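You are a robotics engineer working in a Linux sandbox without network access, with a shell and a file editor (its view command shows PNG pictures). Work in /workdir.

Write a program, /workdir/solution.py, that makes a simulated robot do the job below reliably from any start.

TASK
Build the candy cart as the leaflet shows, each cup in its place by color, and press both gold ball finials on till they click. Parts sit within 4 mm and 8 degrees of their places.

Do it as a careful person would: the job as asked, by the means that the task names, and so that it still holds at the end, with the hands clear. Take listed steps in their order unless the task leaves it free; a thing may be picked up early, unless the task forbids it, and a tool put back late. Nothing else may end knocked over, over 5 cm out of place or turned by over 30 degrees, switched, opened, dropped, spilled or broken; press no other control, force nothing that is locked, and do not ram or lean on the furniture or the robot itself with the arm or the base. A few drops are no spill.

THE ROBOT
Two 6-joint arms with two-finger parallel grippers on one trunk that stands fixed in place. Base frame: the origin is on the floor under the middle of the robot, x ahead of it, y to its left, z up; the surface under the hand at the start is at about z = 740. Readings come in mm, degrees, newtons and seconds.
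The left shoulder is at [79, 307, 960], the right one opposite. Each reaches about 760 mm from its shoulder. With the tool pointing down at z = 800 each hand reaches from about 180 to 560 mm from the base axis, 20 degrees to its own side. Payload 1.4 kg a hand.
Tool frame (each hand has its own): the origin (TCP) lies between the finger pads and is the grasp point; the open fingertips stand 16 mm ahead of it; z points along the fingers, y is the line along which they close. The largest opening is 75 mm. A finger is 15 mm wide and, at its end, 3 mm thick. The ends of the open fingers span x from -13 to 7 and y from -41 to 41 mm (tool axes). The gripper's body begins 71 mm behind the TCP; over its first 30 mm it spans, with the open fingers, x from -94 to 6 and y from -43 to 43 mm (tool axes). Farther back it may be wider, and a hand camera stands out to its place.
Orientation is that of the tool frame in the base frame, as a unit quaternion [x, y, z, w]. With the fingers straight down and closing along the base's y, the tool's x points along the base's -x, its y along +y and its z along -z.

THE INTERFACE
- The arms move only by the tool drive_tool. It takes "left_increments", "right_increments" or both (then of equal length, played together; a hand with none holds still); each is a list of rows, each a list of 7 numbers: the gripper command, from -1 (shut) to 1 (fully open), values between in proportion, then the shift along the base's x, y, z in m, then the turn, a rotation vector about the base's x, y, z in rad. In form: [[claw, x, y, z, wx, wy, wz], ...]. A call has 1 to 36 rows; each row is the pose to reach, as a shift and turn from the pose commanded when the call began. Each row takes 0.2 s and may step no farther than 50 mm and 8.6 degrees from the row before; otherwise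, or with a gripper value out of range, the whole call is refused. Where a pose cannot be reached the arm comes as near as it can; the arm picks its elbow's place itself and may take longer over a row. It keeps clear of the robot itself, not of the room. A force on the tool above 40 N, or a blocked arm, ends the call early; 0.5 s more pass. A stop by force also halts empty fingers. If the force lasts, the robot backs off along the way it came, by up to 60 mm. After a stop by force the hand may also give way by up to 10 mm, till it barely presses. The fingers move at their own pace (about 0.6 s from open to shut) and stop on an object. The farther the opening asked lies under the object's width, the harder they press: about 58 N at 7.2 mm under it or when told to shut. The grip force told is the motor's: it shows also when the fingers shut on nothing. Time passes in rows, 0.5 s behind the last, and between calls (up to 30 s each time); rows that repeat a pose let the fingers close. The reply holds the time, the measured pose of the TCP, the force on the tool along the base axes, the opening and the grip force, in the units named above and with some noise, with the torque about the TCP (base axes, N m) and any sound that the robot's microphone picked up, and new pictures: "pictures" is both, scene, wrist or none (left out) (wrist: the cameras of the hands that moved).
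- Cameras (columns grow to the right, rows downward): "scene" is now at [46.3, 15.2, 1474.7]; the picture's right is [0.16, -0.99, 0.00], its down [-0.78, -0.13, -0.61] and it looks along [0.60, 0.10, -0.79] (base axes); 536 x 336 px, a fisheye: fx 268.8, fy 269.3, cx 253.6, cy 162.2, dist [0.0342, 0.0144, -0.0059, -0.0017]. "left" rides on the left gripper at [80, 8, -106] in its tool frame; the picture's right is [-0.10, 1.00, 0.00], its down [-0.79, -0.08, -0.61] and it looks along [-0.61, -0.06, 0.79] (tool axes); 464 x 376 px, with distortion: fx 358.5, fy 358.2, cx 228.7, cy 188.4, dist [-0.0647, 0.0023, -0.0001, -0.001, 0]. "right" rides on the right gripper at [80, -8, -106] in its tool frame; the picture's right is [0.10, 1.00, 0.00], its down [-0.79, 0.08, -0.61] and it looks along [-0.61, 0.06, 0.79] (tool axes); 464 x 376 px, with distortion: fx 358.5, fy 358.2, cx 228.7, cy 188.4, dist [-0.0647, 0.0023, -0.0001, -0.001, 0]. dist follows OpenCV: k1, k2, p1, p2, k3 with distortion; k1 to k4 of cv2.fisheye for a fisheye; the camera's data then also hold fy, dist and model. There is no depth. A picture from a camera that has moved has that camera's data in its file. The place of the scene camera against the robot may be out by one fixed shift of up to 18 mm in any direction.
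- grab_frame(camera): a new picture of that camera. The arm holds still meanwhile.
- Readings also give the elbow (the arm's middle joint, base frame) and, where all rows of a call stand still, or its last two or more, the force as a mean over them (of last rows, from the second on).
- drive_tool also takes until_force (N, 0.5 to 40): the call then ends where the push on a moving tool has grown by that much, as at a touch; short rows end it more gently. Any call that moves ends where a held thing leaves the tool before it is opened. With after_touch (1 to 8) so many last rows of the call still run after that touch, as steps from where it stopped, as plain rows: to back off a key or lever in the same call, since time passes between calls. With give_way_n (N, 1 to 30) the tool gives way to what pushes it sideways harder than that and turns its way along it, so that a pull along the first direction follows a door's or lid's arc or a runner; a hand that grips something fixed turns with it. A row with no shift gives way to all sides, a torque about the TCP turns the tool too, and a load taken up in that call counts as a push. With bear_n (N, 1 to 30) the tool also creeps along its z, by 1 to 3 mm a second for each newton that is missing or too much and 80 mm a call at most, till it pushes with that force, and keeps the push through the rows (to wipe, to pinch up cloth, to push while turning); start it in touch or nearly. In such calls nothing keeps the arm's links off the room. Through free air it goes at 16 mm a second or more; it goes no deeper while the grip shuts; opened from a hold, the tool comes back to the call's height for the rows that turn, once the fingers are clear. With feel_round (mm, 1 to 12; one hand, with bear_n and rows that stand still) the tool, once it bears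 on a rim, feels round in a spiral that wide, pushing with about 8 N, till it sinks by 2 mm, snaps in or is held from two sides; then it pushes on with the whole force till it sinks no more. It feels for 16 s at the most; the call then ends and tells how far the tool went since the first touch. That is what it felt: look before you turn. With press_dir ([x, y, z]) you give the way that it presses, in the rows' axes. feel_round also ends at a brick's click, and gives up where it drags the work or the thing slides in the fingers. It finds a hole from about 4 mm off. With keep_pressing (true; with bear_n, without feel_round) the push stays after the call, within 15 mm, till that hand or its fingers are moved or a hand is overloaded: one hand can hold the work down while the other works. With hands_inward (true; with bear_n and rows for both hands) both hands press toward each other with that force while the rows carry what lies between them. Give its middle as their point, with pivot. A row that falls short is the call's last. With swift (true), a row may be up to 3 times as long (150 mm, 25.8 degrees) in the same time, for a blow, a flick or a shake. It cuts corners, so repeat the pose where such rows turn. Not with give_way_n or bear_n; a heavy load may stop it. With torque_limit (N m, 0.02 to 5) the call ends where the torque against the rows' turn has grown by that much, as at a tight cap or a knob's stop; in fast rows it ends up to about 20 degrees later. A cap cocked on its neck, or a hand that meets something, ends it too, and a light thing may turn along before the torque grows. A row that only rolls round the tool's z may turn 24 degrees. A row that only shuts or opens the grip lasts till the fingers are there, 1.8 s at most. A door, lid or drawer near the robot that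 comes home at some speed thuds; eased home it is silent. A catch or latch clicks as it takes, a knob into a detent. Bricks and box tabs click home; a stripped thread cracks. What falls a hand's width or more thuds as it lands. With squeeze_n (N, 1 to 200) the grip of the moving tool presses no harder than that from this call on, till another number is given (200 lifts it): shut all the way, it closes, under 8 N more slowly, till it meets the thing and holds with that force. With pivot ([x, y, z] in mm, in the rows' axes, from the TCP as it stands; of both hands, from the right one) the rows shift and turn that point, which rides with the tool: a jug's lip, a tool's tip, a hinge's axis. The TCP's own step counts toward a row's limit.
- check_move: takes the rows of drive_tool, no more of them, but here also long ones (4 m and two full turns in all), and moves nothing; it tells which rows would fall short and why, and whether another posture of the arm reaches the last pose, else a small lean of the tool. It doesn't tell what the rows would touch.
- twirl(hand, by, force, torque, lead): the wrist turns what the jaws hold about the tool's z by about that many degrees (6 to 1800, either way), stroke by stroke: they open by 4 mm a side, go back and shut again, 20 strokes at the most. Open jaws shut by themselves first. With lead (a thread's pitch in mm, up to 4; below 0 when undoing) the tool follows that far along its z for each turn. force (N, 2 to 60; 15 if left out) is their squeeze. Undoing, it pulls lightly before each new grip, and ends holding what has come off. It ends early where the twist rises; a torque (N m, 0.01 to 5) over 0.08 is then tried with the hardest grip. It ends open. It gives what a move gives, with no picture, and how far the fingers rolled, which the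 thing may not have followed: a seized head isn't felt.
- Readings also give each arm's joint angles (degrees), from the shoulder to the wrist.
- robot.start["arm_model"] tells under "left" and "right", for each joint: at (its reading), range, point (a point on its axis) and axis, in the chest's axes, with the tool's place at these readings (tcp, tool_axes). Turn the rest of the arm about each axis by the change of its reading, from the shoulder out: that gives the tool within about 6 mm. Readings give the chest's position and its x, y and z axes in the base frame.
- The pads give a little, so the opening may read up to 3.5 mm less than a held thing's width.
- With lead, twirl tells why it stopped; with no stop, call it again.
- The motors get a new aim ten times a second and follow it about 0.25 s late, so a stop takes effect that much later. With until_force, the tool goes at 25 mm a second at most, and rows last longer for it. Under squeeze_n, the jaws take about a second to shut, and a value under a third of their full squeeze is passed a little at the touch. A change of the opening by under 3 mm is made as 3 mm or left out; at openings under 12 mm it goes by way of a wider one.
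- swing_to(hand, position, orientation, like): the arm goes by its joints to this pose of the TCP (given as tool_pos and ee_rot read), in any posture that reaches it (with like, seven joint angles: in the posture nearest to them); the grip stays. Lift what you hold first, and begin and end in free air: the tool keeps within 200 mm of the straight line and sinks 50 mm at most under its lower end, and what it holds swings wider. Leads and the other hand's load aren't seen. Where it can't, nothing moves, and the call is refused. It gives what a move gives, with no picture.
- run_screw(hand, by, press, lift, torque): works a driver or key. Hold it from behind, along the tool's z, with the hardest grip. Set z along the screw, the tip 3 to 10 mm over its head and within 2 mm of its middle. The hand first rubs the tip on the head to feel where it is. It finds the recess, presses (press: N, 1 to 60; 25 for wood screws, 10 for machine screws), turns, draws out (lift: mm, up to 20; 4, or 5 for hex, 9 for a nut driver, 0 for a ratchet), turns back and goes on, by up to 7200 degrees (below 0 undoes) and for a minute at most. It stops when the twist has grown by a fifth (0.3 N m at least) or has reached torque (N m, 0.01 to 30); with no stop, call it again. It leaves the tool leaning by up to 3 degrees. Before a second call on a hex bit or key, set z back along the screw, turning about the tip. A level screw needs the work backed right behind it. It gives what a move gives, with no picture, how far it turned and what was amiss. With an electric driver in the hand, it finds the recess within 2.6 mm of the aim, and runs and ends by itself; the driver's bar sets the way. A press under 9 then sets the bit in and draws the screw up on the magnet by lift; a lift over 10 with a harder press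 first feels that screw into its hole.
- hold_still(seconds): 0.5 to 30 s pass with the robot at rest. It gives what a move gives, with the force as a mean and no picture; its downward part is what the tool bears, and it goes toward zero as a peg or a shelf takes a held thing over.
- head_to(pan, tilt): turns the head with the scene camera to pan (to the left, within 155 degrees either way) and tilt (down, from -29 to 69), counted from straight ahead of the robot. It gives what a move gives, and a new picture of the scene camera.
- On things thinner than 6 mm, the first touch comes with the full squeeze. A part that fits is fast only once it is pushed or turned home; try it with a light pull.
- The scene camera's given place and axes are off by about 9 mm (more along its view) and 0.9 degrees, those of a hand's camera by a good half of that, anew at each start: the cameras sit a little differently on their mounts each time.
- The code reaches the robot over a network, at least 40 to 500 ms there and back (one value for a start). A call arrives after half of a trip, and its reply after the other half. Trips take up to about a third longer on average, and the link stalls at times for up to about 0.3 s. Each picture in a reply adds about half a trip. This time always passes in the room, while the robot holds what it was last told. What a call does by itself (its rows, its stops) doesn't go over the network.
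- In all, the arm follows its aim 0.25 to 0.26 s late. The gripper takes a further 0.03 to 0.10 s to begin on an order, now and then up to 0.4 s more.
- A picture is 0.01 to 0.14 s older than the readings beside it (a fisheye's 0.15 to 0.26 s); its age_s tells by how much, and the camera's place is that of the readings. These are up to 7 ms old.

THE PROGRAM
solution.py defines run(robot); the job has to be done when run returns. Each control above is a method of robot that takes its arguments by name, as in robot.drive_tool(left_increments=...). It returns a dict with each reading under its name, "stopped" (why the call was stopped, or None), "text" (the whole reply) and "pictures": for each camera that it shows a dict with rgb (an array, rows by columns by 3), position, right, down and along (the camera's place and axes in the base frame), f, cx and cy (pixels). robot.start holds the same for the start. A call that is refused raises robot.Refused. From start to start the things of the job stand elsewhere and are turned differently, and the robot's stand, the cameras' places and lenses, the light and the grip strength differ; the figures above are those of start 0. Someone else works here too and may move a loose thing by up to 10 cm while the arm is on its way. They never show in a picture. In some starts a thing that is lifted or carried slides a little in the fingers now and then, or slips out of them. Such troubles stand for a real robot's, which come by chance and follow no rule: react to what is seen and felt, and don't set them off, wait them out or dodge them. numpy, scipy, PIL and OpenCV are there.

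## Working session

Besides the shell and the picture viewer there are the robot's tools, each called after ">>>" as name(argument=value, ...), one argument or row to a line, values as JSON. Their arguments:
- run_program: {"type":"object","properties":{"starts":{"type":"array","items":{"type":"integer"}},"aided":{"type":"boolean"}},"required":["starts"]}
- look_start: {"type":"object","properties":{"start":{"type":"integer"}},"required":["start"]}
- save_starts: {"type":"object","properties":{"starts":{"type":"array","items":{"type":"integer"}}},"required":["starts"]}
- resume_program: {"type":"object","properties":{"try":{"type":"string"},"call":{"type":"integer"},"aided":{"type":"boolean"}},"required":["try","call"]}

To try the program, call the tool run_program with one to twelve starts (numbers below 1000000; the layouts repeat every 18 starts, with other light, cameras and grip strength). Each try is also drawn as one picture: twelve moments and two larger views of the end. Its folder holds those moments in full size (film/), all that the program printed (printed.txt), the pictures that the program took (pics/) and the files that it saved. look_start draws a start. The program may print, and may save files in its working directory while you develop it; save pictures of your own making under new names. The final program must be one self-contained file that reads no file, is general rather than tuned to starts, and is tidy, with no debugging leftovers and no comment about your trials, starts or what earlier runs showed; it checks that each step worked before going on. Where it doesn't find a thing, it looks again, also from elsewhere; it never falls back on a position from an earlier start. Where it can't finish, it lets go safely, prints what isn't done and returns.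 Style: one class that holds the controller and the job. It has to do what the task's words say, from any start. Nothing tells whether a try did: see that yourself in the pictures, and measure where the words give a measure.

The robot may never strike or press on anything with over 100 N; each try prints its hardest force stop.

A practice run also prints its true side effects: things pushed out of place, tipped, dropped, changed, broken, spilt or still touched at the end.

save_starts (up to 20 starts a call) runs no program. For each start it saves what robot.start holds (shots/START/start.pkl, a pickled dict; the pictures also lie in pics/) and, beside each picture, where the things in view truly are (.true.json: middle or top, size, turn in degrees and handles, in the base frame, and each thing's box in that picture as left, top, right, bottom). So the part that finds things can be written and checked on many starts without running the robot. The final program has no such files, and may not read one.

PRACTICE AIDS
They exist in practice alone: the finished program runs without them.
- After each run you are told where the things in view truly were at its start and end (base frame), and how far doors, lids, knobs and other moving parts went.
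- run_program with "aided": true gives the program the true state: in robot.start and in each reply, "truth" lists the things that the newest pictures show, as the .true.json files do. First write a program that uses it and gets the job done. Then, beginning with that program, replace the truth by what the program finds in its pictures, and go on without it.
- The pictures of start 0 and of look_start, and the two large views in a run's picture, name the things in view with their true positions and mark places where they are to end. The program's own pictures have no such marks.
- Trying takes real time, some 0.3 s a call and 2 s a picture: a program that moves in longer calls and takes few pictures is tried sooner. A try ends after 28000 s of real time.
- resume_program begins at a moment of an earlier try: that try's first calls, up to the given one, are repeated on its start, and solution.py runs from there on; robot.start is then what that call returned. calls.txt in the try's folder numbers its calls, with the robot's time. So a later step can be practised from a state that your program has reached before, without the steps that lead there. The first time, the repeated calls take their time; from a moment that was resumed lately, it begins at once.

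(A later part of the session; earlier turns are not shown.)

```bash
cd /workdir; cat src/q5_hand.py
```

```text
    # ------------------------------------------------------------ taking and leaving

    def expect(self, condition, trouble):
        if not condition:
            raise RuntimeError(trouble)

    def spot(self, hand, name):
        """Looks at a thing that the hand is about to take."""
        if not self.look(hand, name)[0]:
            self.lost[name] = self.where(name)
        self.expect(name not in self.lost, f"the {name} isn't where it was")
        self.expect(not self.recheck(), f"something near the {name} has moved")
        return self.where(name)

    def take(self, way):
        """Grips a thing and lifts it free, or takes it over from the other hand."""
        hand, name, grip, node = way.hand, way.name, way.grip, self.nodes[way.name]
        giver = self.ways.get(node.parent)
        if way.blocker:
            self.take(self.best_way(way.blocker, self.where(way.blocker), LIFT * Z, self.layout(), [OTHER[hand]]))
        if not giver:
            self.make_room(hand)
        self.set_fingers(hand, grip.width + self.wide())
        self.go(hand, self.where(name) @ way.hold @ shift(z=-grip.depth - HOVER))
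        self.loosen(name, self.flat_doubt(self.where(name), 0.5, 0.3))
        tool = self.spot(hand, name) @ way.hold
        self.glide(hand, tool @ shift(z=-grip.depth - 3), 6)
        self.nudge(hand, tool @ shift(z=-grip.depth - 3), (0, 0, 8), tool[:3, 2], 1.2)
        tool = self.spot(hand, name) @ way.hold
        self.glide(hand, tool, 4, 0)
        self.nudge(hand, tool, (0, 0, 8), tool[:3, 2], 0.7)
        if grip.sink:
            self.glide(hand, tool @ shift(z=grip.sink + 0.5), 2, 0)
        self.set_fingers(hand, 0, node.kind.squeeze)
        if not self.holds(way):
            self.lost[name] = self.where(name)
            self.draw_back(way, self.wide())
        self.expect(name not in self.lost, f"the fingers missed the {name}")
        self.ways[hand], way.upright = way, self.where(name)[2, 2] > 0.97
        if giver:
            way.origin = giver.origin
            self.leave(giver, hand)
        else:
            lift = self.lift(name, self.layout())
            way.origin = seat(self.where(name, node.parent), 11 if node.parent else 0, base=node.parent, span=1)
            self.hand_to(name, hand)
            self.loosen(name, spread(0.5, 0.8) + self.leeway(name) / 16)
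            self.glide(hand, pose(lift) @ self.where(hand), 5)
        self.check_hold(way)
        self.centre(way)
        self.look(hand, name)

    def holds(self, way):
        return max(way.grip.width - 4, 0.7) < self.arms[way.hand].width < way.grip.width + 2

    def check_hold(self, way):
        self.expect(self.holds(way), f"the {way.name} slipped out of the fingers")

    def centre(self, way):
        """Takes in that the fingers hold a thing between them, and flat if it has flat faces."""
        step = step_between(SAME, self.where(way.name, way.hand) @ way.hold)
        flat = self.nodes[way.name].kind.flat and not way.grip.sink
        frame = moved(SAME, step * [1, 0, 1, 1 - flat, 1, 1 - flat]) @ inv(way.hold)
        noise = spread((50, 0.15, 50), (0.3, 30, 0.3) if flat else 30)
        self.correct(way.name, way.hand, frame, adjoint(way.hold) @ noise @ adjoint(way.hold).T)

    def aim(self, way, place, out=0.0, aside=SAME):
        """The tool frame that holds a thing so far out of its seat."""
        return self.where(place.base) @ pose(out * place.way) @ place.frame @ aside @ way.turned @ self.where(way.hand, way.name)

    def swing(self, way, place, start, size, phase):
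        """Bears the thing lightly on what is before it, and swings it ever wider, so that it drops in as it passes the mouth."""
        goals, hand = [], way.hand
        for part in np.linspace(0, 1, 33):
            across, along, twist = size * min(0.3 + 1.5 * part, 1) * np.sin(np.pi * part * np.array([8, 5, 3]) + phase * np.arange(3))
            aside = shift(0.5 * along, across) @ turn(Z, 0.35 * twist)
            if len(self.nodes[way.name].kind.turns) > 2:
                angle, radius = (1260 * part, 1.2 * size * part) if phase % 2 else (270 * part, across)
                aside = pose(carry(aligning(Z, place.way) @ turn(Z, angle + 57 * phase), radius * X))
            goals.append(self.aim(way, place, start - min(12 * part, 2.5), aside))
        push = -1.3 * self.where(place.base)[:3, :3] @ place.way
        self.glide(hand, goals, 10, 0, self.strain(hand, self.where(way.name, hand)[:3, 3], push))

    def advance(self, way, place, out):
        """Moves the thing straight on to so far out of its seat, and tells how far out its hindmost end has stayed."""
        self.glide(way.hand, self.aim(way, place, min(out, self.offset(way.name, place)[0] - 0.5)), 2.5, 0)
        if not place.way[2] or len(way.cameras) > 1:
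            self.review(way, place, 3)
        slant = place.span * abs(place.way @ self.where(way.name, place.base)[:3, :3] @ place.length)
        return self.offset(way.name, place)[0] + slant * (place.span > 20)

    def nearest_turn(self, name, place):
        """Of the turns that leave a thing unchanged, the one that brings it nearest to its seat's frame."""
        turns = self.nodes[name].kind.turns
        return turns[np.einsum("kij,ij->k", (self.where(name, place.base) @ turns)[:, :3, :3], place.frame[:3, :3]).argmax()]

    def offset(self, name, place):
        """How far a thing is out of its seat along its way in and across it, and by how many degrees it is turned."""
        frame = self.where(name, place.base) @ self.nearest_turn(name, place)
        miss, twist = frame[:3, 3] - place.frame[:3, 3], np.degrees(turn_vector(inv(place.frame) @ frame))
        return miss @ place.way, norm(np.cross(miss, place.way)), norm(twist * self.nodes[name].kind.shows)

    def anchor(self, name, place):
        """Takes in that a thing has gone into its seat, which leaves it little play."""
        noise = spread(0.5 + 1.5 * np.abs(place.way), 2 + 90 * (1 - self.nodes[name].kind.shows))
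        if self.nodes[name].parent in HANDS:
            self.loosen(name, self.leeway(name) / 16)
        self.correct(name, place.base, place.frame @ inv(self.nearest_turn(name, place)), noise)

    def sway(self, names, kept):
        """Takes in that the parts with tabs, and the canopy, can move only within the play of their seats."""
        for name in names:
            part = name.split()[0]
            if part in SWAY:
                place = LEAFLET[part][self.seats[name]]
                self.relax(name, place.frame @ inv(self.nearest_turn(name, place)), SWAY[part], kept)

    def review(self, way, place, slide):
        """Looks at the thing in the hand and at its base, after a touch that may have moved either."""
        self.check_hold(way)
        self.loosen("deck", self.flat_doubt(self.where("deck"), slide, slide / 2))
        self.loosen(way.name, spread(0.3, 0.5))
        self.sway(self.seats, 0.8)
        self.centre(way)
        for camera in way.cameras:
            self.look(camera, place.base, way.name)
        if way.name == "canopy" and place.base == "deck":
            a, b = sorted((carry(self.where(name, "deck"), (0, 0, 124)) for name in NAMES["upright"]), key=lambda dowel: dowel[0])
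            place.frame = shift(*(a + b)[:2] / 2, place.frame[2, 3]) @ aligning(X, (b - a) * [1, 1, 0])
        return self.offset(way.name, place)

    def view_from_side(self, hand, frame, side=0, steep=False):
        """Takes the hand to where it looks at a frame across its x axis, if it can; from the robot's left if `side` is 1."""
        def cost(view):
            across = np.cos(np.radians(view[1] - heading(frame)))
            return view[0] + 2 * across ** 2 + (-3 if steep else 2) * view[2][2, 2] ** 2 + side * np.sin(np.radians(view[1]))

        for _, _, tool in sorted(self.viewpoints(hand, frame[:3, 3], (240, 280, 330, 380), (10, 20, 30, 45, 60)), key=cost)[:3]:
            with contextlib.suppress(RuntimeError):
                self.go(hand, tool)
                return True
        return False

    def watch(self, way, place, side):
        """Brings the free hand to where it sees the seat from the side. The canopy is best seen together with the deck."""
        hand, high = OTHER[way.hand], way.name == "canopy"
        if not self.load(hand):
            self.set_fingers(hand, 75)
            mouth = self.where(place.base) @ pose(place.way * (-55 if high else place.depth + 5)) @ place.frame
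            if self.view_from_side(hand, mouth, side, high and side >= 0):
                way.cameras = [way.hand, hand]

    def line_up(self, way, place):
        """Holds the thing just before the mouth of its seat."""
        hand, out = way.hand, self.where(place.base)[:3, :3] @ place.way
        self.glide(hand, self.aim(way, place, place.depth + 3), 4)
        for _ in range(2):
            far = self.review(way, place, 0.5)[1] > 2
            self.nudge(hand, self.aim(way, place, place.depth + 2.2), self.where(way.name, hand)[:3, 3], out, place.play, place.span)
            if not far:
                break

    def push_home(self, way, place):
        """Pushes a thing into its seat, and jiggles it where it catches. Tells whether it is in far enough to be let go."""
        if any(self.advance(way, place, max(place.depth - deep, -2)) > place.depth - enough for deep, enough in ((4, 1.2), (9, 3))):
            return False
        if way.name in NAMES["ball"]:
            return self.review(way, place, 1.5)[1] < 3.5 and self.press(way, place)
        for size in (0, 0, 1.5, 1.5):
            out = self.offset(way.name, place)[0]
            if out > 1.2:
                if size:
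                    self.swing(way, place, out, size, 0)
                self.advance(way, place, -2)
        out, aside, _ = self.review(way, place, 1.5)
        return out < max(2.2, 0.4 * place.depth * place.way[2]) and aside < 3.5

    def insert(self, way, place):
        """Brings the thing in the hand into its seat. If it doesn't go in at once, the other hand's camera helps."""
        hand, name, place = way.hand, way.name, copy.copy(place)
        self.go(hand, self.aim(way, place, place.depth + 10))
        self.loosen(name, self.leeway(name) / 16)
        self.review(way, place, 0.5)
        if self.recheck():
            self.go(hand, self.aim(way, place, place.depth + 10))
        for attempt, size in enumerate(SWINGS):
            if attempt in (0 if name == "canopy" else 2, 6, 9):
                self.watch(way, place, {6: -2, 9: 2}.get(attempt, 0))
                self.review(way, place, 0.5)
            self.line_up(way, place)
            if size:
                self.swing(way, place, place.depth + 1.5, size, attempt)
            if self.push_home(way, place):
                return self.anchor(name, place)
            back = place.depth + 4 - self.offset(name, place)[0]
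            self.glide(hand, pose(back * self.where(place.base)[:3, :3] @ place.way) @ self.where(hand), 4, 0)
        self.expect(False, f"the {name} won't go in")

    def press(self, way, place):
        """Presses the thing in the hand straight down, harder and harder, till it clicks.
        A command far beyond the tool counts as a blocked arm if a call ends there, so the hardest pushes ease off within their call."""
        hand, arm, self.heard = way.hand, self.arms[way.hand], ""
        point, start, rest = self.where(way.name, hand)[:3, 3], self.where(hand), arm.posture + arm.sag
        for force in range(3, 40, 3):
            slopes = self.slopes(hand, point)
            aim = rest - np.degrees(force * slopes[2] / STIFFNESS)
            rows = [*np.linspace(arm.aim, aim, 9)[1:], aim]
            if gap(*chain(arm.mounts, [aim, arm.posture])[:, 6])[0] > 85:
                rows += [aim, *np.linspace(aim, arm.aim, 7)[1:]]
            halted, now = self.send(hand, rows)["halted"], self.where(hand)
            if any(sound in self.heard for sound in ("snap", "click")):
                self.clicked.add(way.name)
            if halted or way.name in self.clicked or force > 5 and self.offset(way.name, place)[0] > 5.5:
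                break
            miss = np.r_[(carry(start, point) - carry(now, point)) * [1, 1, 0], turn_vector(start @ inv(now))]
            rest = rest + 0.6 * np.degrees(np.linalg.solve(slopes, miss))
        self.send(hand, np.linspace(arm.aim, arm.posture + arm.sag, 6)[1:])
        return way.name in self.clicked

    def draw_back(self, way, play):
        self.set_fingers(way.hand, way.grip.width + play)
        self.glide(way.hand, self.where(way.hand) @ shift(z=-way.grip.depth - HOVER), 5, 0)

    def leave(self, way, base):
        """Lets go of a thing, and draws the hand back."""
        self.follow(way.hand, [self.arms[way.hand].posture], learn=0)
        self.hand_to(way.name, base)
        del self.ways[way.hand]
        self.draw_back(way, LOOSE)
        self.loosen("deck", self.flat_doubt(self.where("deck"), 1, 0.5))
        self.loosen(way.name, spread(1, (1.5, 13 if "wheel" in way.name else 1.5, 1.5)))

    def put(self, way, place):
        """Leaves the thing in the hand in a seat or on the table, and looks whether it stays there."""
        hand, name = way.hand, way.name
        self.make_room(hand)
        if place.base:
            self.insert(way, place)
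        else:
            self.go(hand, self.aim(way, place, LIFT))
            self.check_hold(way)
            self.look(hand, name)
            self.glide(hand, self.aim(way, place, -1.5), 3, 0)
        self.leave(way, place.base)
        if not place.base:
            self.lay(name, place.frame @ way.turned, 3, 2)
        if not any([self.look(camera, *filter(None, (place.base, name)))[-1] for camera in way.cameras]):
            self.lost[name] = self.where(name)

    def make_room(self, hand):
        other = OTHER[hand]
        if gap(self.where(other), self.stance(other, *PARK))[0] > 30:
            self.park(other)
```

```bash
cd /workdir; cat src/q4_plan.py
```

```text
    # ------------------------------------------------------------ planning

    def outline(self, hand, postures, opening=None):
        """Balls that enclose an arm at these postures, and its gripper at an opening: their places and their radii."""
        frames = chain(self.mounts(hand), postures)
        parts = [(carry_all(frames[:, link], place[None]), [radius]) for link, place, radius in self.arms[hand].balls]
        if opening is not None:
            places, radii = gripper_balls(round(opening))
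            parts.append((carry_all(frames[:, 6], places), radii))
        return np.concatenate([points for points, _ in parts], 1), np.concatenate([radii for _, radii in parts])

    def balls(self, hand):
        points, radii = self.outline(hand, self.arms[hand].posture, self.arms[hand].width)
        return list(zip(points[0], radii))

    def layout(self):
        """The frames of all things that no hand holds."""
        held = [member for hand in HANDS for member in self.family(hand)]
        return {name: self.where(name) for name in self.things() if name not in held}

    def blocks(self, layout, skip=None):
        return [FLOOR] + [(frame @ place, size) for name, frame in layout.items() if name != skip
                          for place, size in self.nodes[name].kind.blocks]

    def options(self, hand, name, frame, out, layout, play):
        """The cost of each grip at each turn of a thing at a frame, where it is to be taken or left."""
        shape, blocks = self.nodes[name].kind, self.blocks(layout, name)
        stations = grip_stations(shape, frame, out)
        postures, room = self.postures(hand, stations)
        costs = penalty(room.reshape(stations.shape[:3]).min(2)) + [[grip.cost / 2] for grip in shape.grips]
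        if name in NAMES["ball"] and frame[2, 3] > TABLE + 100:
            costs += softness(self.mounts(hand), postures[::5]).reshape(costs.shape)
        lifted, higher = clearance(carry(frame, shape.hull) + [[out], [out + 35 * Z]], 0, blocks[1:])
        costs += penalty(min(lifted, higher) - 2 if self.troubles < 2 else lifted + 3) / 4
        costs += crowding(shape, frame, stations, blocks, play, np.isfinite(costs))
        costs += self.random.random(costs.shape) * min(self.troubles // 2, 2)
        good = np.isfinite(costs)
        postures = postures.reshape(*costs.shape, 5, 6)[good][:, ::2].reshape(-1, 6)
        sights = np.linspace(carry(frame, [shape.middle]), (stations[good][:, 2] @ self.arms[hand].camera)[:, :3, 3], 20, axis=1)
        costs[good] += 2 * penalty(clearance(sights, 0, KINDS["beam"].blocks)) + (clearance(sights[:, 2:], 0, blocks) < 2)
        costs[good] += penalty(clearance(*self.outline(hand, postures), blocks).reshape(-1, 3).min(1))
        return costs

    def wide(self):
        """How much wider than a thing the fingers open to take it: less after troubles, since it may lie in a tight place."""
        return max(WIDE - 3 * self.troubles, 6)

    def lift(self, name, layout):
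        """The way in which a thing comes free: out of its seat, or upward; aslant if it lies loose under the edge of something."""
        node, lifts = self.nodes[name], np.vstack([LIFT * Z, at_height(ring(10, count=8), LIFT)])
        for place in LEAFLET.get(name.split()[0], ()):
            if node.parent == place.base and self.offset(name, place)[1] < 5:
                return self.where(place.base)[:3, :3] @ place.out
        room = clearance(carry(layout[name], node.kind.hull) + lifts[:, None], 0, self.blocks(layout, name)[1:])
        return lifts[0 if node.parent or room[0] > 3 else room.argmax()]

    def takes(self, name, layout):
        """The costs for each hand to take a thing, and the packed part that the other hand has to lift for that, if any."""
        near = [other for other in PACKED if other in layout and other not in (name, *self.seats) and gap(layout[other], layout[name])[0] < 100]
        for blocker in [None] + near:
            rest = {other: frame for other, frame in layout.items() if other != blocker}
            costs = {hand: self.options(hand, name, layout[name], self.lift(name, rest), rest, self.wide()) for hand in HANDS}
            for hand in HANDS if blocker else ():
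                costs[hand] += self.options(OTHER[hand], blocker, layout[blocker], LIFT * Z, layout, self.wide()).min()
            if any(np.isfinite(cost).any() for cost in costs.values()):
                break
        return costs, blocker

    def make_way(self, hand, name, costs, number, blocker=None):
        """A way to hold a thing: by the grip of that number, at the turn that costs least."""
        shape = self.nodes[name].kind
        grip, taken = shape.grips[number], shape.turns[costs[number].argmin()]
        return SimpleNamespace(cost=costs[number].min(), hand=hand, name=name, number=number, grip=grip, taken=taken,
                               hold=taken @ grip.frame, turned=SAME, cameras=[hand], blocker=blocker)

    def best_way(self, name, goal, out, layout, hands=HANDS):
        """The best way to bring a thing to a goal in one grip."""
        (costs, blocker), ways = self.takes(name, layout), []
        for hand in hands:
            leave = self.options(hand, name, goal, out, layout, LOOSE) if np.isfinite(costs[hand]).any() else costs[hand]
            both = costs[hand] + leave.min(1, keepdims=True)
            ways.append(self.make_way(hand, name, both, both.min(1).argmin(), blocker))
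            ways[-1].turned = self.nodes[name].kind.turns[leave[ways[-1].number].argmin()] @ inv(ways[-1].taken)
        return min(ways, key=lambda way: way.cost)

    def leaves(self, hand, name, place):
        """The cost of each grip at each turn for leaving a thing at a place."""
        base = self.where(place.base)
        return self.options(hand, name, base @ place.frame, base[:3, :3] @ place.out, self.layout(), LOOSE)

    def suits(self, way, place):
        """Tells whether a thing that is held this way can be left at a place, and turns the way for that."""
        costs = self.leaves(way.hand, way.name, place)[way.number]
        way.turned = self.nodes[way.name].kind.turns[costs.argmin()] @ inv(way.taken)
        return np.isfinite(costs.min())

    def meeting(self, way, hold, onward):
        """The best way for the other hand to take a thing over, with the tool frame at which the giver has to offer it.
        `hold` is the giver's frame on the thing, and `onward` the cost of going on with each grip."""
        giver, taker, shape = way.hand, OTHER[way.hand], self.nodes[way.name].kind
        back, stations = shift(z=-way.grip.depth - HOVER), grip_stations(shape, SAME, 0 * Z)
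        gripper = [(tool @ pose(place), [0, 0, 0, 0, max(radius, 2.5)]) for tool in (hold, hold @ back)
                   for place, radius in zip(*gripper_balls(round(min(way.grip.width + LOOSE, 75))))]
        costs = 2 * crowding(shape, SAME, stations, gripper, self.wide()) + onward[:, None]
        pairs = np.unravel_index(np.argsort(costs + self.random.random(costs.shape), axis=None)[:50], costs.shape)
        offers = np.array([self.stance(giver, *stance) for stance in self.random.uniform(*OFFERS, (1200, 6))])
        postures, room = self.postures(giver, np.stack([offers, offers @ back], 1))
        scene, good = self.blocks(self.layout(), way.name), room.reshape(-1, 2).min(1) > 8
        offers, postures = offers[good], postures[::2][good]
        good = np.minimum(clearance(*self.outline(giver, postures, 75), scene), clearance(carry_all(offers @ inv(hold), shape.hull), 0, scene)) > 25
        offers, postures = offers[good][:300], postures[good][:300]
        reaches, room = self.postures(taker, (offers @ inv(hold))[:, None, None] @ stations[pairs][:, :3:2])
        totals = costs[pairs] + 3 * penalty(room.reshape(len(offers), -1, 2).min(2) - 4) + offers[:, 2, 3:] / 100 - 9
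        for k, j in zip(*np.unravel_index(np.argsort(totals, axis=None)[:60], totals.shape)):
            points, radii = self.outline(giver, postures[k])
            arm = [(pose(point), [0, 0, 0, 0, radius]) for point, radius in zip(points[0], radii)]
            if clearance(*self.outline(taker, reaches.reshape(*totals.shape, 2, 6)[k, j], 75), scene + arm).min() > 25:
                chosen = np.full(costs.shape, np.inf)
                chosen[pairs[0][j], pairs[1][j]] = totals[k, j]
                return self.make_way(taker, way.name, chosen, pairs[0][j]), offers[k]
        return SimpleNamespace(cost=np.inf), None

    def way_to(self, name, place, layout):
        base = layout.get(place.base, SAME)
        return self.best_way(name, base @ place.frame, base[:3, :3] @ place.out, layout)

    def effort(self, name, place, layout):
        """The cost of fitting a part, if need be by setting it down on the way."""
        cost, goal = self.way_to(name, place, layout).cost, layout[place.base] @ place.frame
        if np.isfinite(cost) or name in PACKED:
            return min(cost, DEAD_END)
        take = min(costs.min() for costs in self.takes(name, layout)[0].values())
        leave = min(self.options(hand, name, goal, place.out, layout, LOOSE).min() for hand in HANDS)
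        return min(take + DETOUR + leave, DEAD_END)

    def pairing(self, names, seats, layout):
        """Shares like parts among their seats: the cost, and the pairs (name, seat) in their best order."""
        plans = []
        for order in itertools.permutations(names):
            cost, then = 0, dict(layout)
            for name, place in zip(order, seats):
                cost += self.effort(name, place, then)
                then[name] = then[place.base] @ place.frame
            plans.append((cost, list(zip(order, seats))))
        return min(plans, key=lambda plan: plan[0])

    def site_costs(self, sites, part, seats, cart, layout):
        """What a step of the leaflet would cost in reach, with the deck at each of the sites."""
        shape, names = KINDS[part], NAMES.get(part, [part])
        table = np.full((len(sites), len(names), len(seats)), DEAD_END)
        takes = [self.takes(name, layout)[0] for name in names]
        cap = np.inf if part == "deck" or names[0] in PACKED else DETOUR
        takes = {hand: np.minimum([take[hand].min(1) for take in takes], cap) for hand in HANDS}
        for k, place in enumerate(seats):
            frame = cart.get(place.base, shift(z=TABLE + 66)) @ place.frame
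            stations = grip_stations(shape, frame, place.out)
            snug = crowding(shape, frame, stations, self.blocks(cart), LOOSE)
            for hand, take in takes.items():
                grips, turns = np.nonzero(np.isfinite(snug) & np.isfinite(take).any(0)[:, None])
                if len(grips):
                    postures, room = self.postures(hand, sites[:, None, None] @ stations[grips, turns][:, 2::2])
                    costs = penalty(room.reshape(len(sites), -1, 2).min(2)) + snug[grips, turns]
                    if part == "ball":
                        costs += softness(self.mounts(hand), postures[::2]).reshape(costs.shape)
                    table[:, :, k] = np.minimum(table[:, :, k], (costs[:, None] + take[:, grips]).min(2))
            cart[names[k]] = frame
        return np.minimum(np.einsum("kii->k", table), np.einsum("kii->k", table[:, ::-1]))

    def site_room(self, sites, layout):
        """What it would cost in room to stand the deck at each of the sites, by the time that each part is taken."""
        rims = [carry(place.frame @ pose(part * place.out), KINDS["wheel"].hull) for place in LEAFLET["wheel"] for part in (0, 0.5, 1)]
        bare, wheeled = KINDS["deck"].hull, np.vstack(rims[::3] + [KINDS["deck"].hull])
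        swept, wheeled = [carry_all(sites @ shift(z=TABLE + 66), points[np.unique(np.round(points / 12), axis=0, return_index=True)[1]])
                          for points in (np.vstack(rims + [bare]), wheeled)]
        costs = 3 * penalty(clearance(swept, 0, self.blocks(layout, "deck")[1:]) - 5)
        costs += 3 * penalty(inland(self.table, carry_all(sites, np.array([(x, y, 0) for x in (-90, 90) for y in (-45, 45)]))) - 20)
        columns = [(shift(*layout[name][:2, 3], TABLE) @ turn(Z, heading(layout[name])) @ shift(z=100), [a, b, 100, radius, 0])
                   for part, (a, b, radius) in ROOM.items() for name in NAMES[part] if name in layout]
        return costs + np.interp(clearance(wheeled, 0, columns), (0, 10, 30), (DEAD_END, 4, 0))

    def choose_site(self):
        """The place for the deck from which the arms reach all seats best. None: where it stands."""
        layout, high = self.layout(), shift(z=TABLE + 66)
        here = shift(*layout["deck"][:2, 3]) @ turn(Z, heading(layout["deck"]))
        sites = np.array([here] + [shift(x, y) @ turn(Z, yaw) for x in range(270, 560, 20) for y in range(-140, 200, 20) for yaw in range(0, 360, 15)])
        costs, cart = self.site_room(sites, layout), {}
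        for part, seats in {"deck": [seat(SAME, LIFT)], **LEAFLET}.items():
            alive = np.flatnonzero(costs < costs.min() + 0.8 * DEAD_END)
            costs[np.setdiff1d(np.arange(len(sites)), alive)] = np.inf
            costs[alive] += self.site_costs(sites[alive], part, seats, cart, layout) * ((alive > 0) | (part != "deck"))
        tried = []
        while len(tried) < 16 and np.isfinite(costs.min()) and sum(cost < costs.min() + 8 for cost, _ in tried) < 2:
            site = sites[costs.argmin()]
            costs[(norm(sites[:, :3, 3] - site[:3, 3], axis=1) < 25) & (sites[:, :2, 0] @ site[:2, 0] > 0.9)] = np.inf
            site = None if np.allclose(site, here) else site @ high
            tried.append((self.rehearse(site, layout), site))
        return min(tried, key=lambda pair: pair[0], default=(0, None))[1]

    def rehearse(self, site, layout):
        """The cost of the whole job, with the deck first moved to a site."""
        cost, layout = 0, dict(layout)
        if site is not None:
            cost, layout["deck"] = self.best_way("deck", site, LIFT * Z, layout).cost, site
        for part, seats in LEAFLET.items() if np.isfinite(cost) else ():
            more, pairs = self.pairing(NAMES[part], seats, layout)
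            layout.update({name: layout[place.base] @ place.frame for name, place in pairs})
            cost += more
        return cost

    def load(self, hand):
        """The thing in a hand, or None."""
        return next((name for name in self.things() if self.nodes[name].parent == hand), None)

    def arm_blocks(self, hand, puff):
        """An arm as blocks, taken to be thicker by `puff`."""
        return [(pose(point), [0, 0, 0, 0, radius + puff]) for k, (point, radius) in enumerate(self.balls(hand)) if radius or k % 7 == 0]

    def obstacles(self, hand, puff=10):
        """All that an arm has to keep away from."""
        things = {name: self.where(name) for name in self.things() if name not in self.family(hand)}
        return self.blocks(things) + self.arm_blocks(OTHER[hand], puff)

    def viewpoints(self, hand, point, distances, elevations):
        """Tool frames from which the hand's camera has a free sight of a point, as (cost, azimuth, frame)."""
        sights = np.array(list(itertools.product(range(0, 360, 15), elevations, distances, (0, -40, 40))))
        cameras = np.array([pose(point) @ turn(Z, azimuth) @ turn(Y, down) @ shift(-far) @ turn(X, roll) for azimuth, down, far, roll in sights])
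        tools = cameras @ turn(Y, -66) @ DOWN @ pose(-self.arms[hand].camera[:3, 3])
        postures, room = self.postures(hand, tools)
        costs, arm = penalty(room - 2) + np.abs(sights[:, 2:]) @ (0.005, 0.02), self.arm_blocks(OTHER[hand], 0)
        good = np.isfinite(costs)
        lines = np.linspace([point], cameras[good, :3, 3], 60, axis=1)
        costs[good] += 4 * penalty(self.margins(hand, postures[good], self.obstacles(hand, 25)) - 15)
        costs[good] += 8 * penalty(clearance(lines[:, 15::4], 0, arm)) + 5 * (clearance(lines[:, 2:], 0, self.blocks(self.layout())) < 0)
        return [(costs[k], sights[k, 0], tools[k]) for k in np.argsort(costs) if np.isfinite(costs[k])]

    def margins(self, hand, postures, blocks):
        """How far an arm and its load keep from blocks, and its gripper from its upper arm, at these postures; a cup may not tip, either."""
        arm, name = self.arms[hand], self.load(hand)
        points, radii = self.outline(hand, postures, max(arm.opening, arm.width))
        body = np.flatnonzero(radii)[len(arm.balls):]
        own = norm(points[:, body, None] - points[:, None, :6], axis=3) - radii[body, None] - radii[:6]
        free = np.minimum(clearance(points, radii, blocks), own.min((1, 2)) - 8)
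        if name:
            shape, frames = self.nodes[name].kind, chain(self.mounts(hand), postures)[:, 6] @ self.where(name, hand)
            free = np.minimum(free, clearance(carry_all(frames, shape.hull), 0, blocks))
            free[(frames[:, 2, 2] < np.cos(np.radians(shape.tips))) & self.ways[hand].upright] = -FAR
        return free

    def route(self, hand, goal, margin):
        """Postures that lead to a goal and keep a margin from everything, or None."""
        arm, blocks = self.arms[hand], self.obstacles(hand)
        line, vias = chain(self.mounts(hand), np.linspace(arm.posture, goal, 5))[:, 6], []
        for tool, up, back, tip in itertools.product(line, (0, 25, 60, 110, 170), (0, 60, 140), (0, 18, 40)):
            outward = unit([*(tool[:2, 3] - arm.foot[:2]), 0])
            vias.append(pose(tool[:3, 3] + up * Z - back * outward) @ turn(np.cross(outward, Z), tip) @ pose(rotation=tool[:3, :3]))
        vias += [shift(x, y, 10) @ tool for tool in line[::4] for x, y in ring(40, count=6)]
        vias, room = self.postures(hand, vias + list(line[::4] @ shift(z=-30)))
        vias, at_ends = vias[room > 2], self.margins(hand, np.array([arm.posture, goal]), blocks)

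        def clear(postures):
            away = norm(chain(self.mounts(hand), postures)[:, 6, None, :3, 3] - line[::4, :3, 3], axis=2)
            return self.margins(hand, postures, blocks) > np.minimum((np.minimum(at_ends, 12) - 2 + away / 5).min(1), margin)

        stops = np.vstack([arm.posture, goal, vias[clear(vias)] if len(vias) else vias])
        lengths = norm((stops[:, None] - stops) * [1, 1, 1, 0.6, 0.5, 0.3], axis=2) + 5
        checked = set()
        while len(checked) < 400:
            before, path = dijkstra(lengths, indices=0, return_predecessors=True)[1], [1]
            if before[1] < 0:
                break
            while path[0]:
                path.insert(0, before[path[0]])
            for a, b in zip(path, path[1:]):
                if (a, b) not in checked and not clear(np.array(self.divide(hand, stops[[a, b]], 12, 3))).all():
                    lengths[a, b] = lengths[b, a] = np.inf
                checked.add((a, b))
            if np.isfinite(lengths[path[:-1], path[1:]]).all():
                return stops[path[1:]]
        return None

    def go(self, hand, tool):
        """Takes the tool to a frame, round whatever is in the way."""
        (goal,), (room,) = self.postures(hand, tool)
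        for margin in (25, 12, 6) if room > 0 else ():
            path = self.route(hand, goal, margin)
            if path is not None:
                self.expect(not self.follow(hand, np.repeat(path, 2, axis=0))["halted"], f"the {hand} arm was held up")
                return
        self.expect(False, f"the {hand} arm has no free way")
```

```bash
cd /workdir; cat src/q3_look.py
```

```text
    # ------------------------------------------------------------ looking

    def snap(self, camera):
        view = make_view(self.robot.grab_frame(camera=camera)["pictures"][camera])
        view.camera = (camera, "camera")
        if camera in HANDS:
            self.track(camera, view.frame @ inv(self.arms[camera].camera))
            view.valid[int(project(view, carry(self.where(camera, view.camera), SLIDER))[1]):] = False
        elif view.camera not in self.nodes or gap(view.frame, self.where(view.camera))[1] > 5:
            self.add(view.camera, None, view.frame, spread(9, 0.8))
        view.postures = {hand: arm.posture for hand, arm in self.arms.items()}
        return view

    def recall(self, views):
        """Goes through earlier pictures, with the arms as they stood for each."""
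        now = {hand: arm.posture for hand, arm in self.arms.items()}
        for view in [*views, None]:
            for hand, posture in (view.postures if view else now).items():
                self.track(hand, chain(self.arms[hand].mounts, posture)[0, 6])
            if view:
                yield view

    def family(self, name):
        """A thing and all things that go with it."""
        return [name] + [member for other in self.things() if self.nodes[other].parent == name for member in self.family(other)]

    def bodies(self, names, reference):
        bodies = []
        for name in names:
            frame = self.where(name, reference)
            if name in HANDS:
                bodies += [(FINGERS[side], frame @ shift(y=side * self.arms[name].width / 2)) for side in FINGERS]
            else:
                bodies.append((self.nodes[name].kind.mesh, frame))
        return bodies

    def shape(self, name):
        return GRIPPER if name in HANDS else self.nodes[name].kind

    def in_view(self, view, name):
        shape = self.shape(name)
        centre = carry(self.where(name, view.camera), shape.middle)
        return (np.abs(centre[:2]) < centre[2] * view.size / (2 * view.f) + 1.3 * shape.radius).all()

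    def scenery(self, view, skip=()):
        """A drawing of what the picture should show, without the skipped things. The arms only hide what is behind them."""
        names = [name for name in (*self.things(), *HANDS) if name not in skip and self.in_view(view, name)]
        drawn = render(view, self.bodies(names, view.camera))
        drawn.names = [name for name in names for _ in range(2 if name in HANDS else 1)]
        for hand in HANDS:
            for point, radius in self.balls(hand):
                point = carry(inv(self.where(view.camera)), point)
                if radius and point[2] > radius + 15:
                    disc = np.zeros(view.valid.shape, np.uint8)
                    cv2.circle(disc, project(view, point).astype(int).tolist(), int(view.f * radius / point[2]), 1, -1)
                    np.maximum(drawn.near, disc / np.float32(point[2] - radius / 2), out=drawn.near)
        return drawn

    def match(self, view, name, slack=0.0):
        """Fits a thing to a picture. `slack` is doubt to be added for the try."""
        shape, guess = self.shape(name), self.where(name, view.camera)
        centre = carry(guess, shape.middle)
        ray, pixel = guess[:3, :3].T @ unit(centre), norm(centre) / view.f
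        size = min(shape.radius, 120) / pixel
        noise = spread(np.hypot(shape.rough, 0.25 * pixel), np.degrees((0.3 + shape.rough / pixel / 2) / size))
        breadth = min(1.5 * norm(np.cross(shape.hull - shape.middle, ray)) / np.sqrt(len(shape.hull)), 120) / pixel
        same_sight = 3 if self.nodes[name].parent == view.camera[0] else 1
        noise[:3, :3] += np.outer(ray, ray) * (same_sight * np.hypot(0.5, shape.rough / pixel / 2) * norm(centre) / breadth) ** 2
        cov = self.doubt(name, view.camera) + noise + slack
        search = min(2.5 * np.sqrt(np.trace(cov[:3, :3]) - ray @ cov[:3, :3] @ ray) / pixel, 60)
        twist = cov[3:, 3:] @ ray / np.sqrt(ray @ cov[3:, 3:] @ ray)
        names = self.family(name) if search > 8 and name not in HANDS else [name]
        parts, behind = self.bodies(names, name), self.scenery(view, names)
        starts = [guess @ turn(k * twist) for k in ((0, -1.2, 1.2) if norm(twist) * size > 4 else (0,))]
        result = max((fit(view, parts, guess, cov, behind, search * (search > 2.5), start) for start in starts), key=merit)
        if search > 8 and result.count:
            result = fit(view, parts, guess, cov, behind, 3, result.frame)
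        result.noise, result.needed = noise, max(shape.needs, np.interp(search, (8, 30), (0.3, 0.42)))
        return result

    def observe(self, view, name, slack=None):
        """Takes in where a picture shows a thing. True: it was found; False: it is missing; None: the picture can't tell.
        With `slack` it is also sought so much farther off, if it is missing or in a hand."""
        result = self.match(view, name)
        if result.count < 20:
            return None
        missing, held = merit(result) < result.needed, self.nodes[name].parent in HANDS
        if slack is not None and (missing or held):
            wide = self.match(view, name, slack)
            off = step_between(self.where(name, view.camera), wide.frame)
            slid = (merit(wide) - merit(result) - 0.04) * wide.count > 8 and off @ inv(self.doubt(name, view.camera) + wide.noise) @ off > 20
            if wide.count >= 20 and merit(wide) > wide.needed and (slid or not held):
                self.loosen(name, slack)
                result, missing = wide, False
        if not missing:
            self.correct(name, view.camera, result.frame, result.noise, result.cov)
        return not missing

    def shown(self, view):
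        """The things that the picture should show, the largest first."""
        drawn = self.scenery(view)
        owners = np.searchsorted(drawn.firsts, drawn.face[drawn.face > 0], "right") - 1
        areas = np.bincount(owners, minlength=len(drawn.names))
        return [drawn.names[k] for k in np.argsort(-areas) if areas[k] > 60 and drawn.names[k] not in (*HANDS, "beam")]

    def take_in(self, view, skip=()):
        """Takes in all that a picture shows, and notes what it lacks."""
        for name in self.shown(view):
            if name not in skip:
                self.tally(name, self.observe(view, name))
        return view

    def tally(self, name, seen):
        if seen is not None:
            (self.doubted.discard if seen else self.doubted.add)(name)
        return seen

    def rate(self, name, views):
        """The share of a thing's edges that pictures show where it is thought to be, and its fit to each picture."""
        fits = [(self.match(view, name), view) for view in self.recall(views) if self.in_view(view, name)]
        return sum(merit(result) * result.count for result, _ in fits) / (sum(result.count for result, _ in fits) + 3), fits

    def find(self, name, views, area=WORKPLACE, needed=0.38, fallen=False):
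        """Searches pictures for a thing that lies on the table, or that has fallen and may lie anyhow.
        If no new place fits better than the old, that one is kept."""
        node, cov, names = self.nodes[name], self.cov.copy(), self.family(name)
        shape = node.kind
        sights = [make_sight(view, self.where(view.camera), self.scenery(view, names)) for view in self.recall(views)]
        places = [(score, frame, False) for score, frame in tumble(sights, shape, area, self.table, self.random)] if fallen else []
        for rest in shape.rests:
            upright = [turned for turned in rest @ shape.turns @ inv(rest) if turned[2, 2] > 0.999]
            bodies = [(mesh, rest @ frame) for mesh, frame in self.bodies(names, name)]
            period = 360 / len(upright) if len(upright) < 3 else 1
            places += [(score, frame @ rest, True) for score, frame in sweep(sights, bodies, shape.radius, period, area)]
        before, tried = self.rate(name, views)[0], []
        for score, frame, level in places:
            if score > max(0.15 if level else 0.04, 0.55 * max(other[0] for other in places if other[2] == level)):
                self.lay(name, frame, level=level)
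                edges, fits = self.rate(name, views)
                usual = level and (fallen or frame[2, :3] @ shape.rests[0][2, :3] > 0.99)
                tried.append((edges - (0 if usual else 0.06 if fallen else 0.15), fits, score, frame, level))
        edges, fits, _, frame, level = max(tried, key=lambda place: place[0] + place[2] / 2 * (not fallen), default=[0] * 5)
        if edges < max(needed, before + 0.05):
            self.nodes[name], self.cov = node, cov
            return before > 0.35
        self.lay(name, frame, 30, 20, level)
        self.seats.pop(name, None)
        fits.sort(key=lambda pair: -pair[0].count * (merit(pair[0]) - 0.3))
        for view in self.recall(view for _, view in fits):
            if view is fits[0][1]:
                self.correct(name, view.camera, fits[0][0].frame, fits[0][0].noise, fits[0][0].cov)
            else:
                self.observe(view, name)
        return True

    def flat_doubt(self, frame, mm, degrees):
        """The doubt of a thing at a frame that may have slid and turned on a level top."""
        level = adjoint(pose(rotation=frame[:3, :3].T))
        return level @ spread((mm, mm, 0.1), (0.05, 0.05, degrees)) @ level.T

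    def lay(self, name, frame, mm=4, degrees=4, level=True):
        """Takes a thing to lie loose at about this frame: level on the table, or anyhow."""
        shape = KINDS[name.split()[0]]
        anyhow = adjoint(pose(shape.middle)) @ spread(0.7 * mm, 1.5 * degrees) @ adjoint(pose(shape.middle)).T
        self.add(name, None, frame, self.flat_doubt(frame, mm, degrees) if level else anyhow, shape)

    def look(self, camera, *names):
        """Takes a picture in, the named things first. Returns what it tells of each of these."""
        self.latest = self.snap(camera)
        seen = [self.tally(name, self.observe(self.latest, name, self.leeway(name))) for name in names]
        self.take_in(self.latest, [*names, *self.lost])
        return seen

    def leeway(self, name):
        """How far a thing may have slid unnoticed: in the fingers, on the table, or in its seat."""
        parent = self.nodes[name].parent
        if parent in HANDS:
            change = adjoint(self.where(parent, name))
            return change @ spread((4, 0.3, 4), (2, 8, 2)) @ change.T
        return spread(3, 4) if parent else self.flat_doubt(self.where(name), 8, 4)

    def recheck(self):
        """Searches for the loose things that the last pictures lacked. Tells whether one of them was found elsewhere."""
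        names = [name for name in self.layout() if name in self.doubted and self.nodes[name].kind.grips and not self.nodes[name].parent]
        views, before = [self.latest, self.snap("scene")] if names else [], self.layout()
        for name in names:
            edges, fits = self.rate(name, views)
            if edges < self.nodes[name].kind.needs + 0.05 and sum(result.count for result, _ in fits) > 40:
                self.find(name, views, around(self.where(name)), 0.48)
        self.doubted.clear()
        return any(gap(frame, self.where(name))[0] > 10 for name, frame in before.items() if name in names)

    def stance(self, hand, swing, reach, height, tilt, lean=0, roll=0):
        """A tool frame, given from the arm's foot and mirrored for the right arm."""
        side = 1 if hand == "left" else -1
        return (shift(*self.arms[hand].foot[:2]) @ turn(Z, -side * swing) @ shift(reach, 0, height)
                @ turn(X, side * lean) @ turn(Y, -tilt) @ DOWN @ turn(Z, side * roll))

    def park(self, hand):
        self.go(hand, self.stance(hand, *PARK))

    def scan(self):
        """Pictures of the whole table from both hands. Each search that fails shifts the viewpoints."""
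        views = []
        for hand in HANDS:
            self.set_fingers(hand, 75)
            for stance in SURVEY[hand]:
                with contextlib.suppress(RuntimeError):
                    self.go(hand, self.stance(hand, *stance + self.random.normal(0, (5, 15, 0, 4, 3, 10)) * min(self.troubles, 1)))
                    views.append(self.snap(hand))
                    self.observe(views[-1], hand)
            self.park(hand)
        return views

    def survey(self):
        """Looks over the table with all three cameras, and finds the kit."""
        for hand in HANDS:
            self.park(hand)
        self.note(self.robot.head_to(pan=0, tilt=55))
        views = [self.snap("scene")] + self.scan()
        for name in LARGE + SMALL:
            self.lay(name, AWAY)
        for name, (holder, frame) in PACKED.items():
            self.add(name, holder, frame, spread(0.7, (1, 13 if "wheel" in name else 0.5, 0.5)), KINDS[name.split()[0]])
        for name in LARGE:
            self.find(name, views[:1])
        for view in self.recall(views[1:]):
            self.take_in(view)
        self.lost = {name: None for name in LARGE[1:] + SMALL if not self.find(name, views)}
        self.table = table_outline(make_sight(views[0], self.where(views[0].camera), self.scenery(views[0])))
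        self.doubted.clear()

    def circle(self, point):
        """Pictures of a point from up to three sides."""
        views, taken = [], []
        for hand in sorted(HANDS, key=lambda hand: abs(self.arms[hand].foot[1] - point[1])):
            self.set_fingers(hand, 75)
            for _, azimuth, tool in self.viewpoints(hand, point, (260, 310), (50, 65)):
                if len(views) < 3 and all(abs(wrap(azimuth - other)) > 50 for other in taken):
                    taken.append(azimuth)
                    with contextlib.suppress(RuntimeError):
                        self.go(hand, tool)
                        views.append(self.take_in(self.snap(hand), self.lost))
            self.park(hand)
        return views

    def search(self, name):
        """Looks for a thing that isn't where it was thought to be: near there first, then all over the table."""
        last, needed = self.lost[name], 0.52 if self.nodes[name].parent else 0.38
        for hand in HANDS:
            self.park(hand)
        if "deck" not in self.lost and self.look("scene", "deck") == [False]:
            self.recheck()
        views = [self.take_in(self.snap("scene"), self.lost)]
        if last is not None:
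            views += self.circle(np.r_[last[:2, 3], TABLE + 30])
        if last is None or not (self.find_held(name, views) or self.find(name, views, around(last), needed, True)):
            views += [self.take_in(view, self.lost) for view in self.recall(self.scan())]
            found = self.find(name, views, WORKPLACE, needed, last is not None)
            self.expect(found or self.nodes[name].parent, f"the {name} is nowhere to be seen")
        for place in LEAFLET.get(name.split()[0], ()):
            if np.less(np.abs(self.offset(name, place)), (place.depth, 5, 10)).all():
                self.hand_to(name, place.base)
        del self.lost[name]

    def find_held(self, name, views):
        """Looks for a part in the empty holders and seats that take its kind."""
        part, node, cov = name.split()[0], self.nodes[name], self.cov.copy()
        places = [(place.base, place.frame) for place in LEAFLET.get(part, ())]
        for base, frame in places + [PACKED[other] for other in NAMES.get(part, ()) if other in PACKED]:
            if all(gap(frame, self.where(other, base))[0] > 15 for other in NAMES[part] if other != name):
                self.add(name, base, frame, spread(2, (3, 13 if part == "wheel" else 3, 3)), node.kind)
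                if self.rate(name, views)[0] > 0.48 and any([self.observe(view, name) for view in self.recall(views)]):
                    return True
        self.nodes[name], self.cov = node, cov
        return False
```

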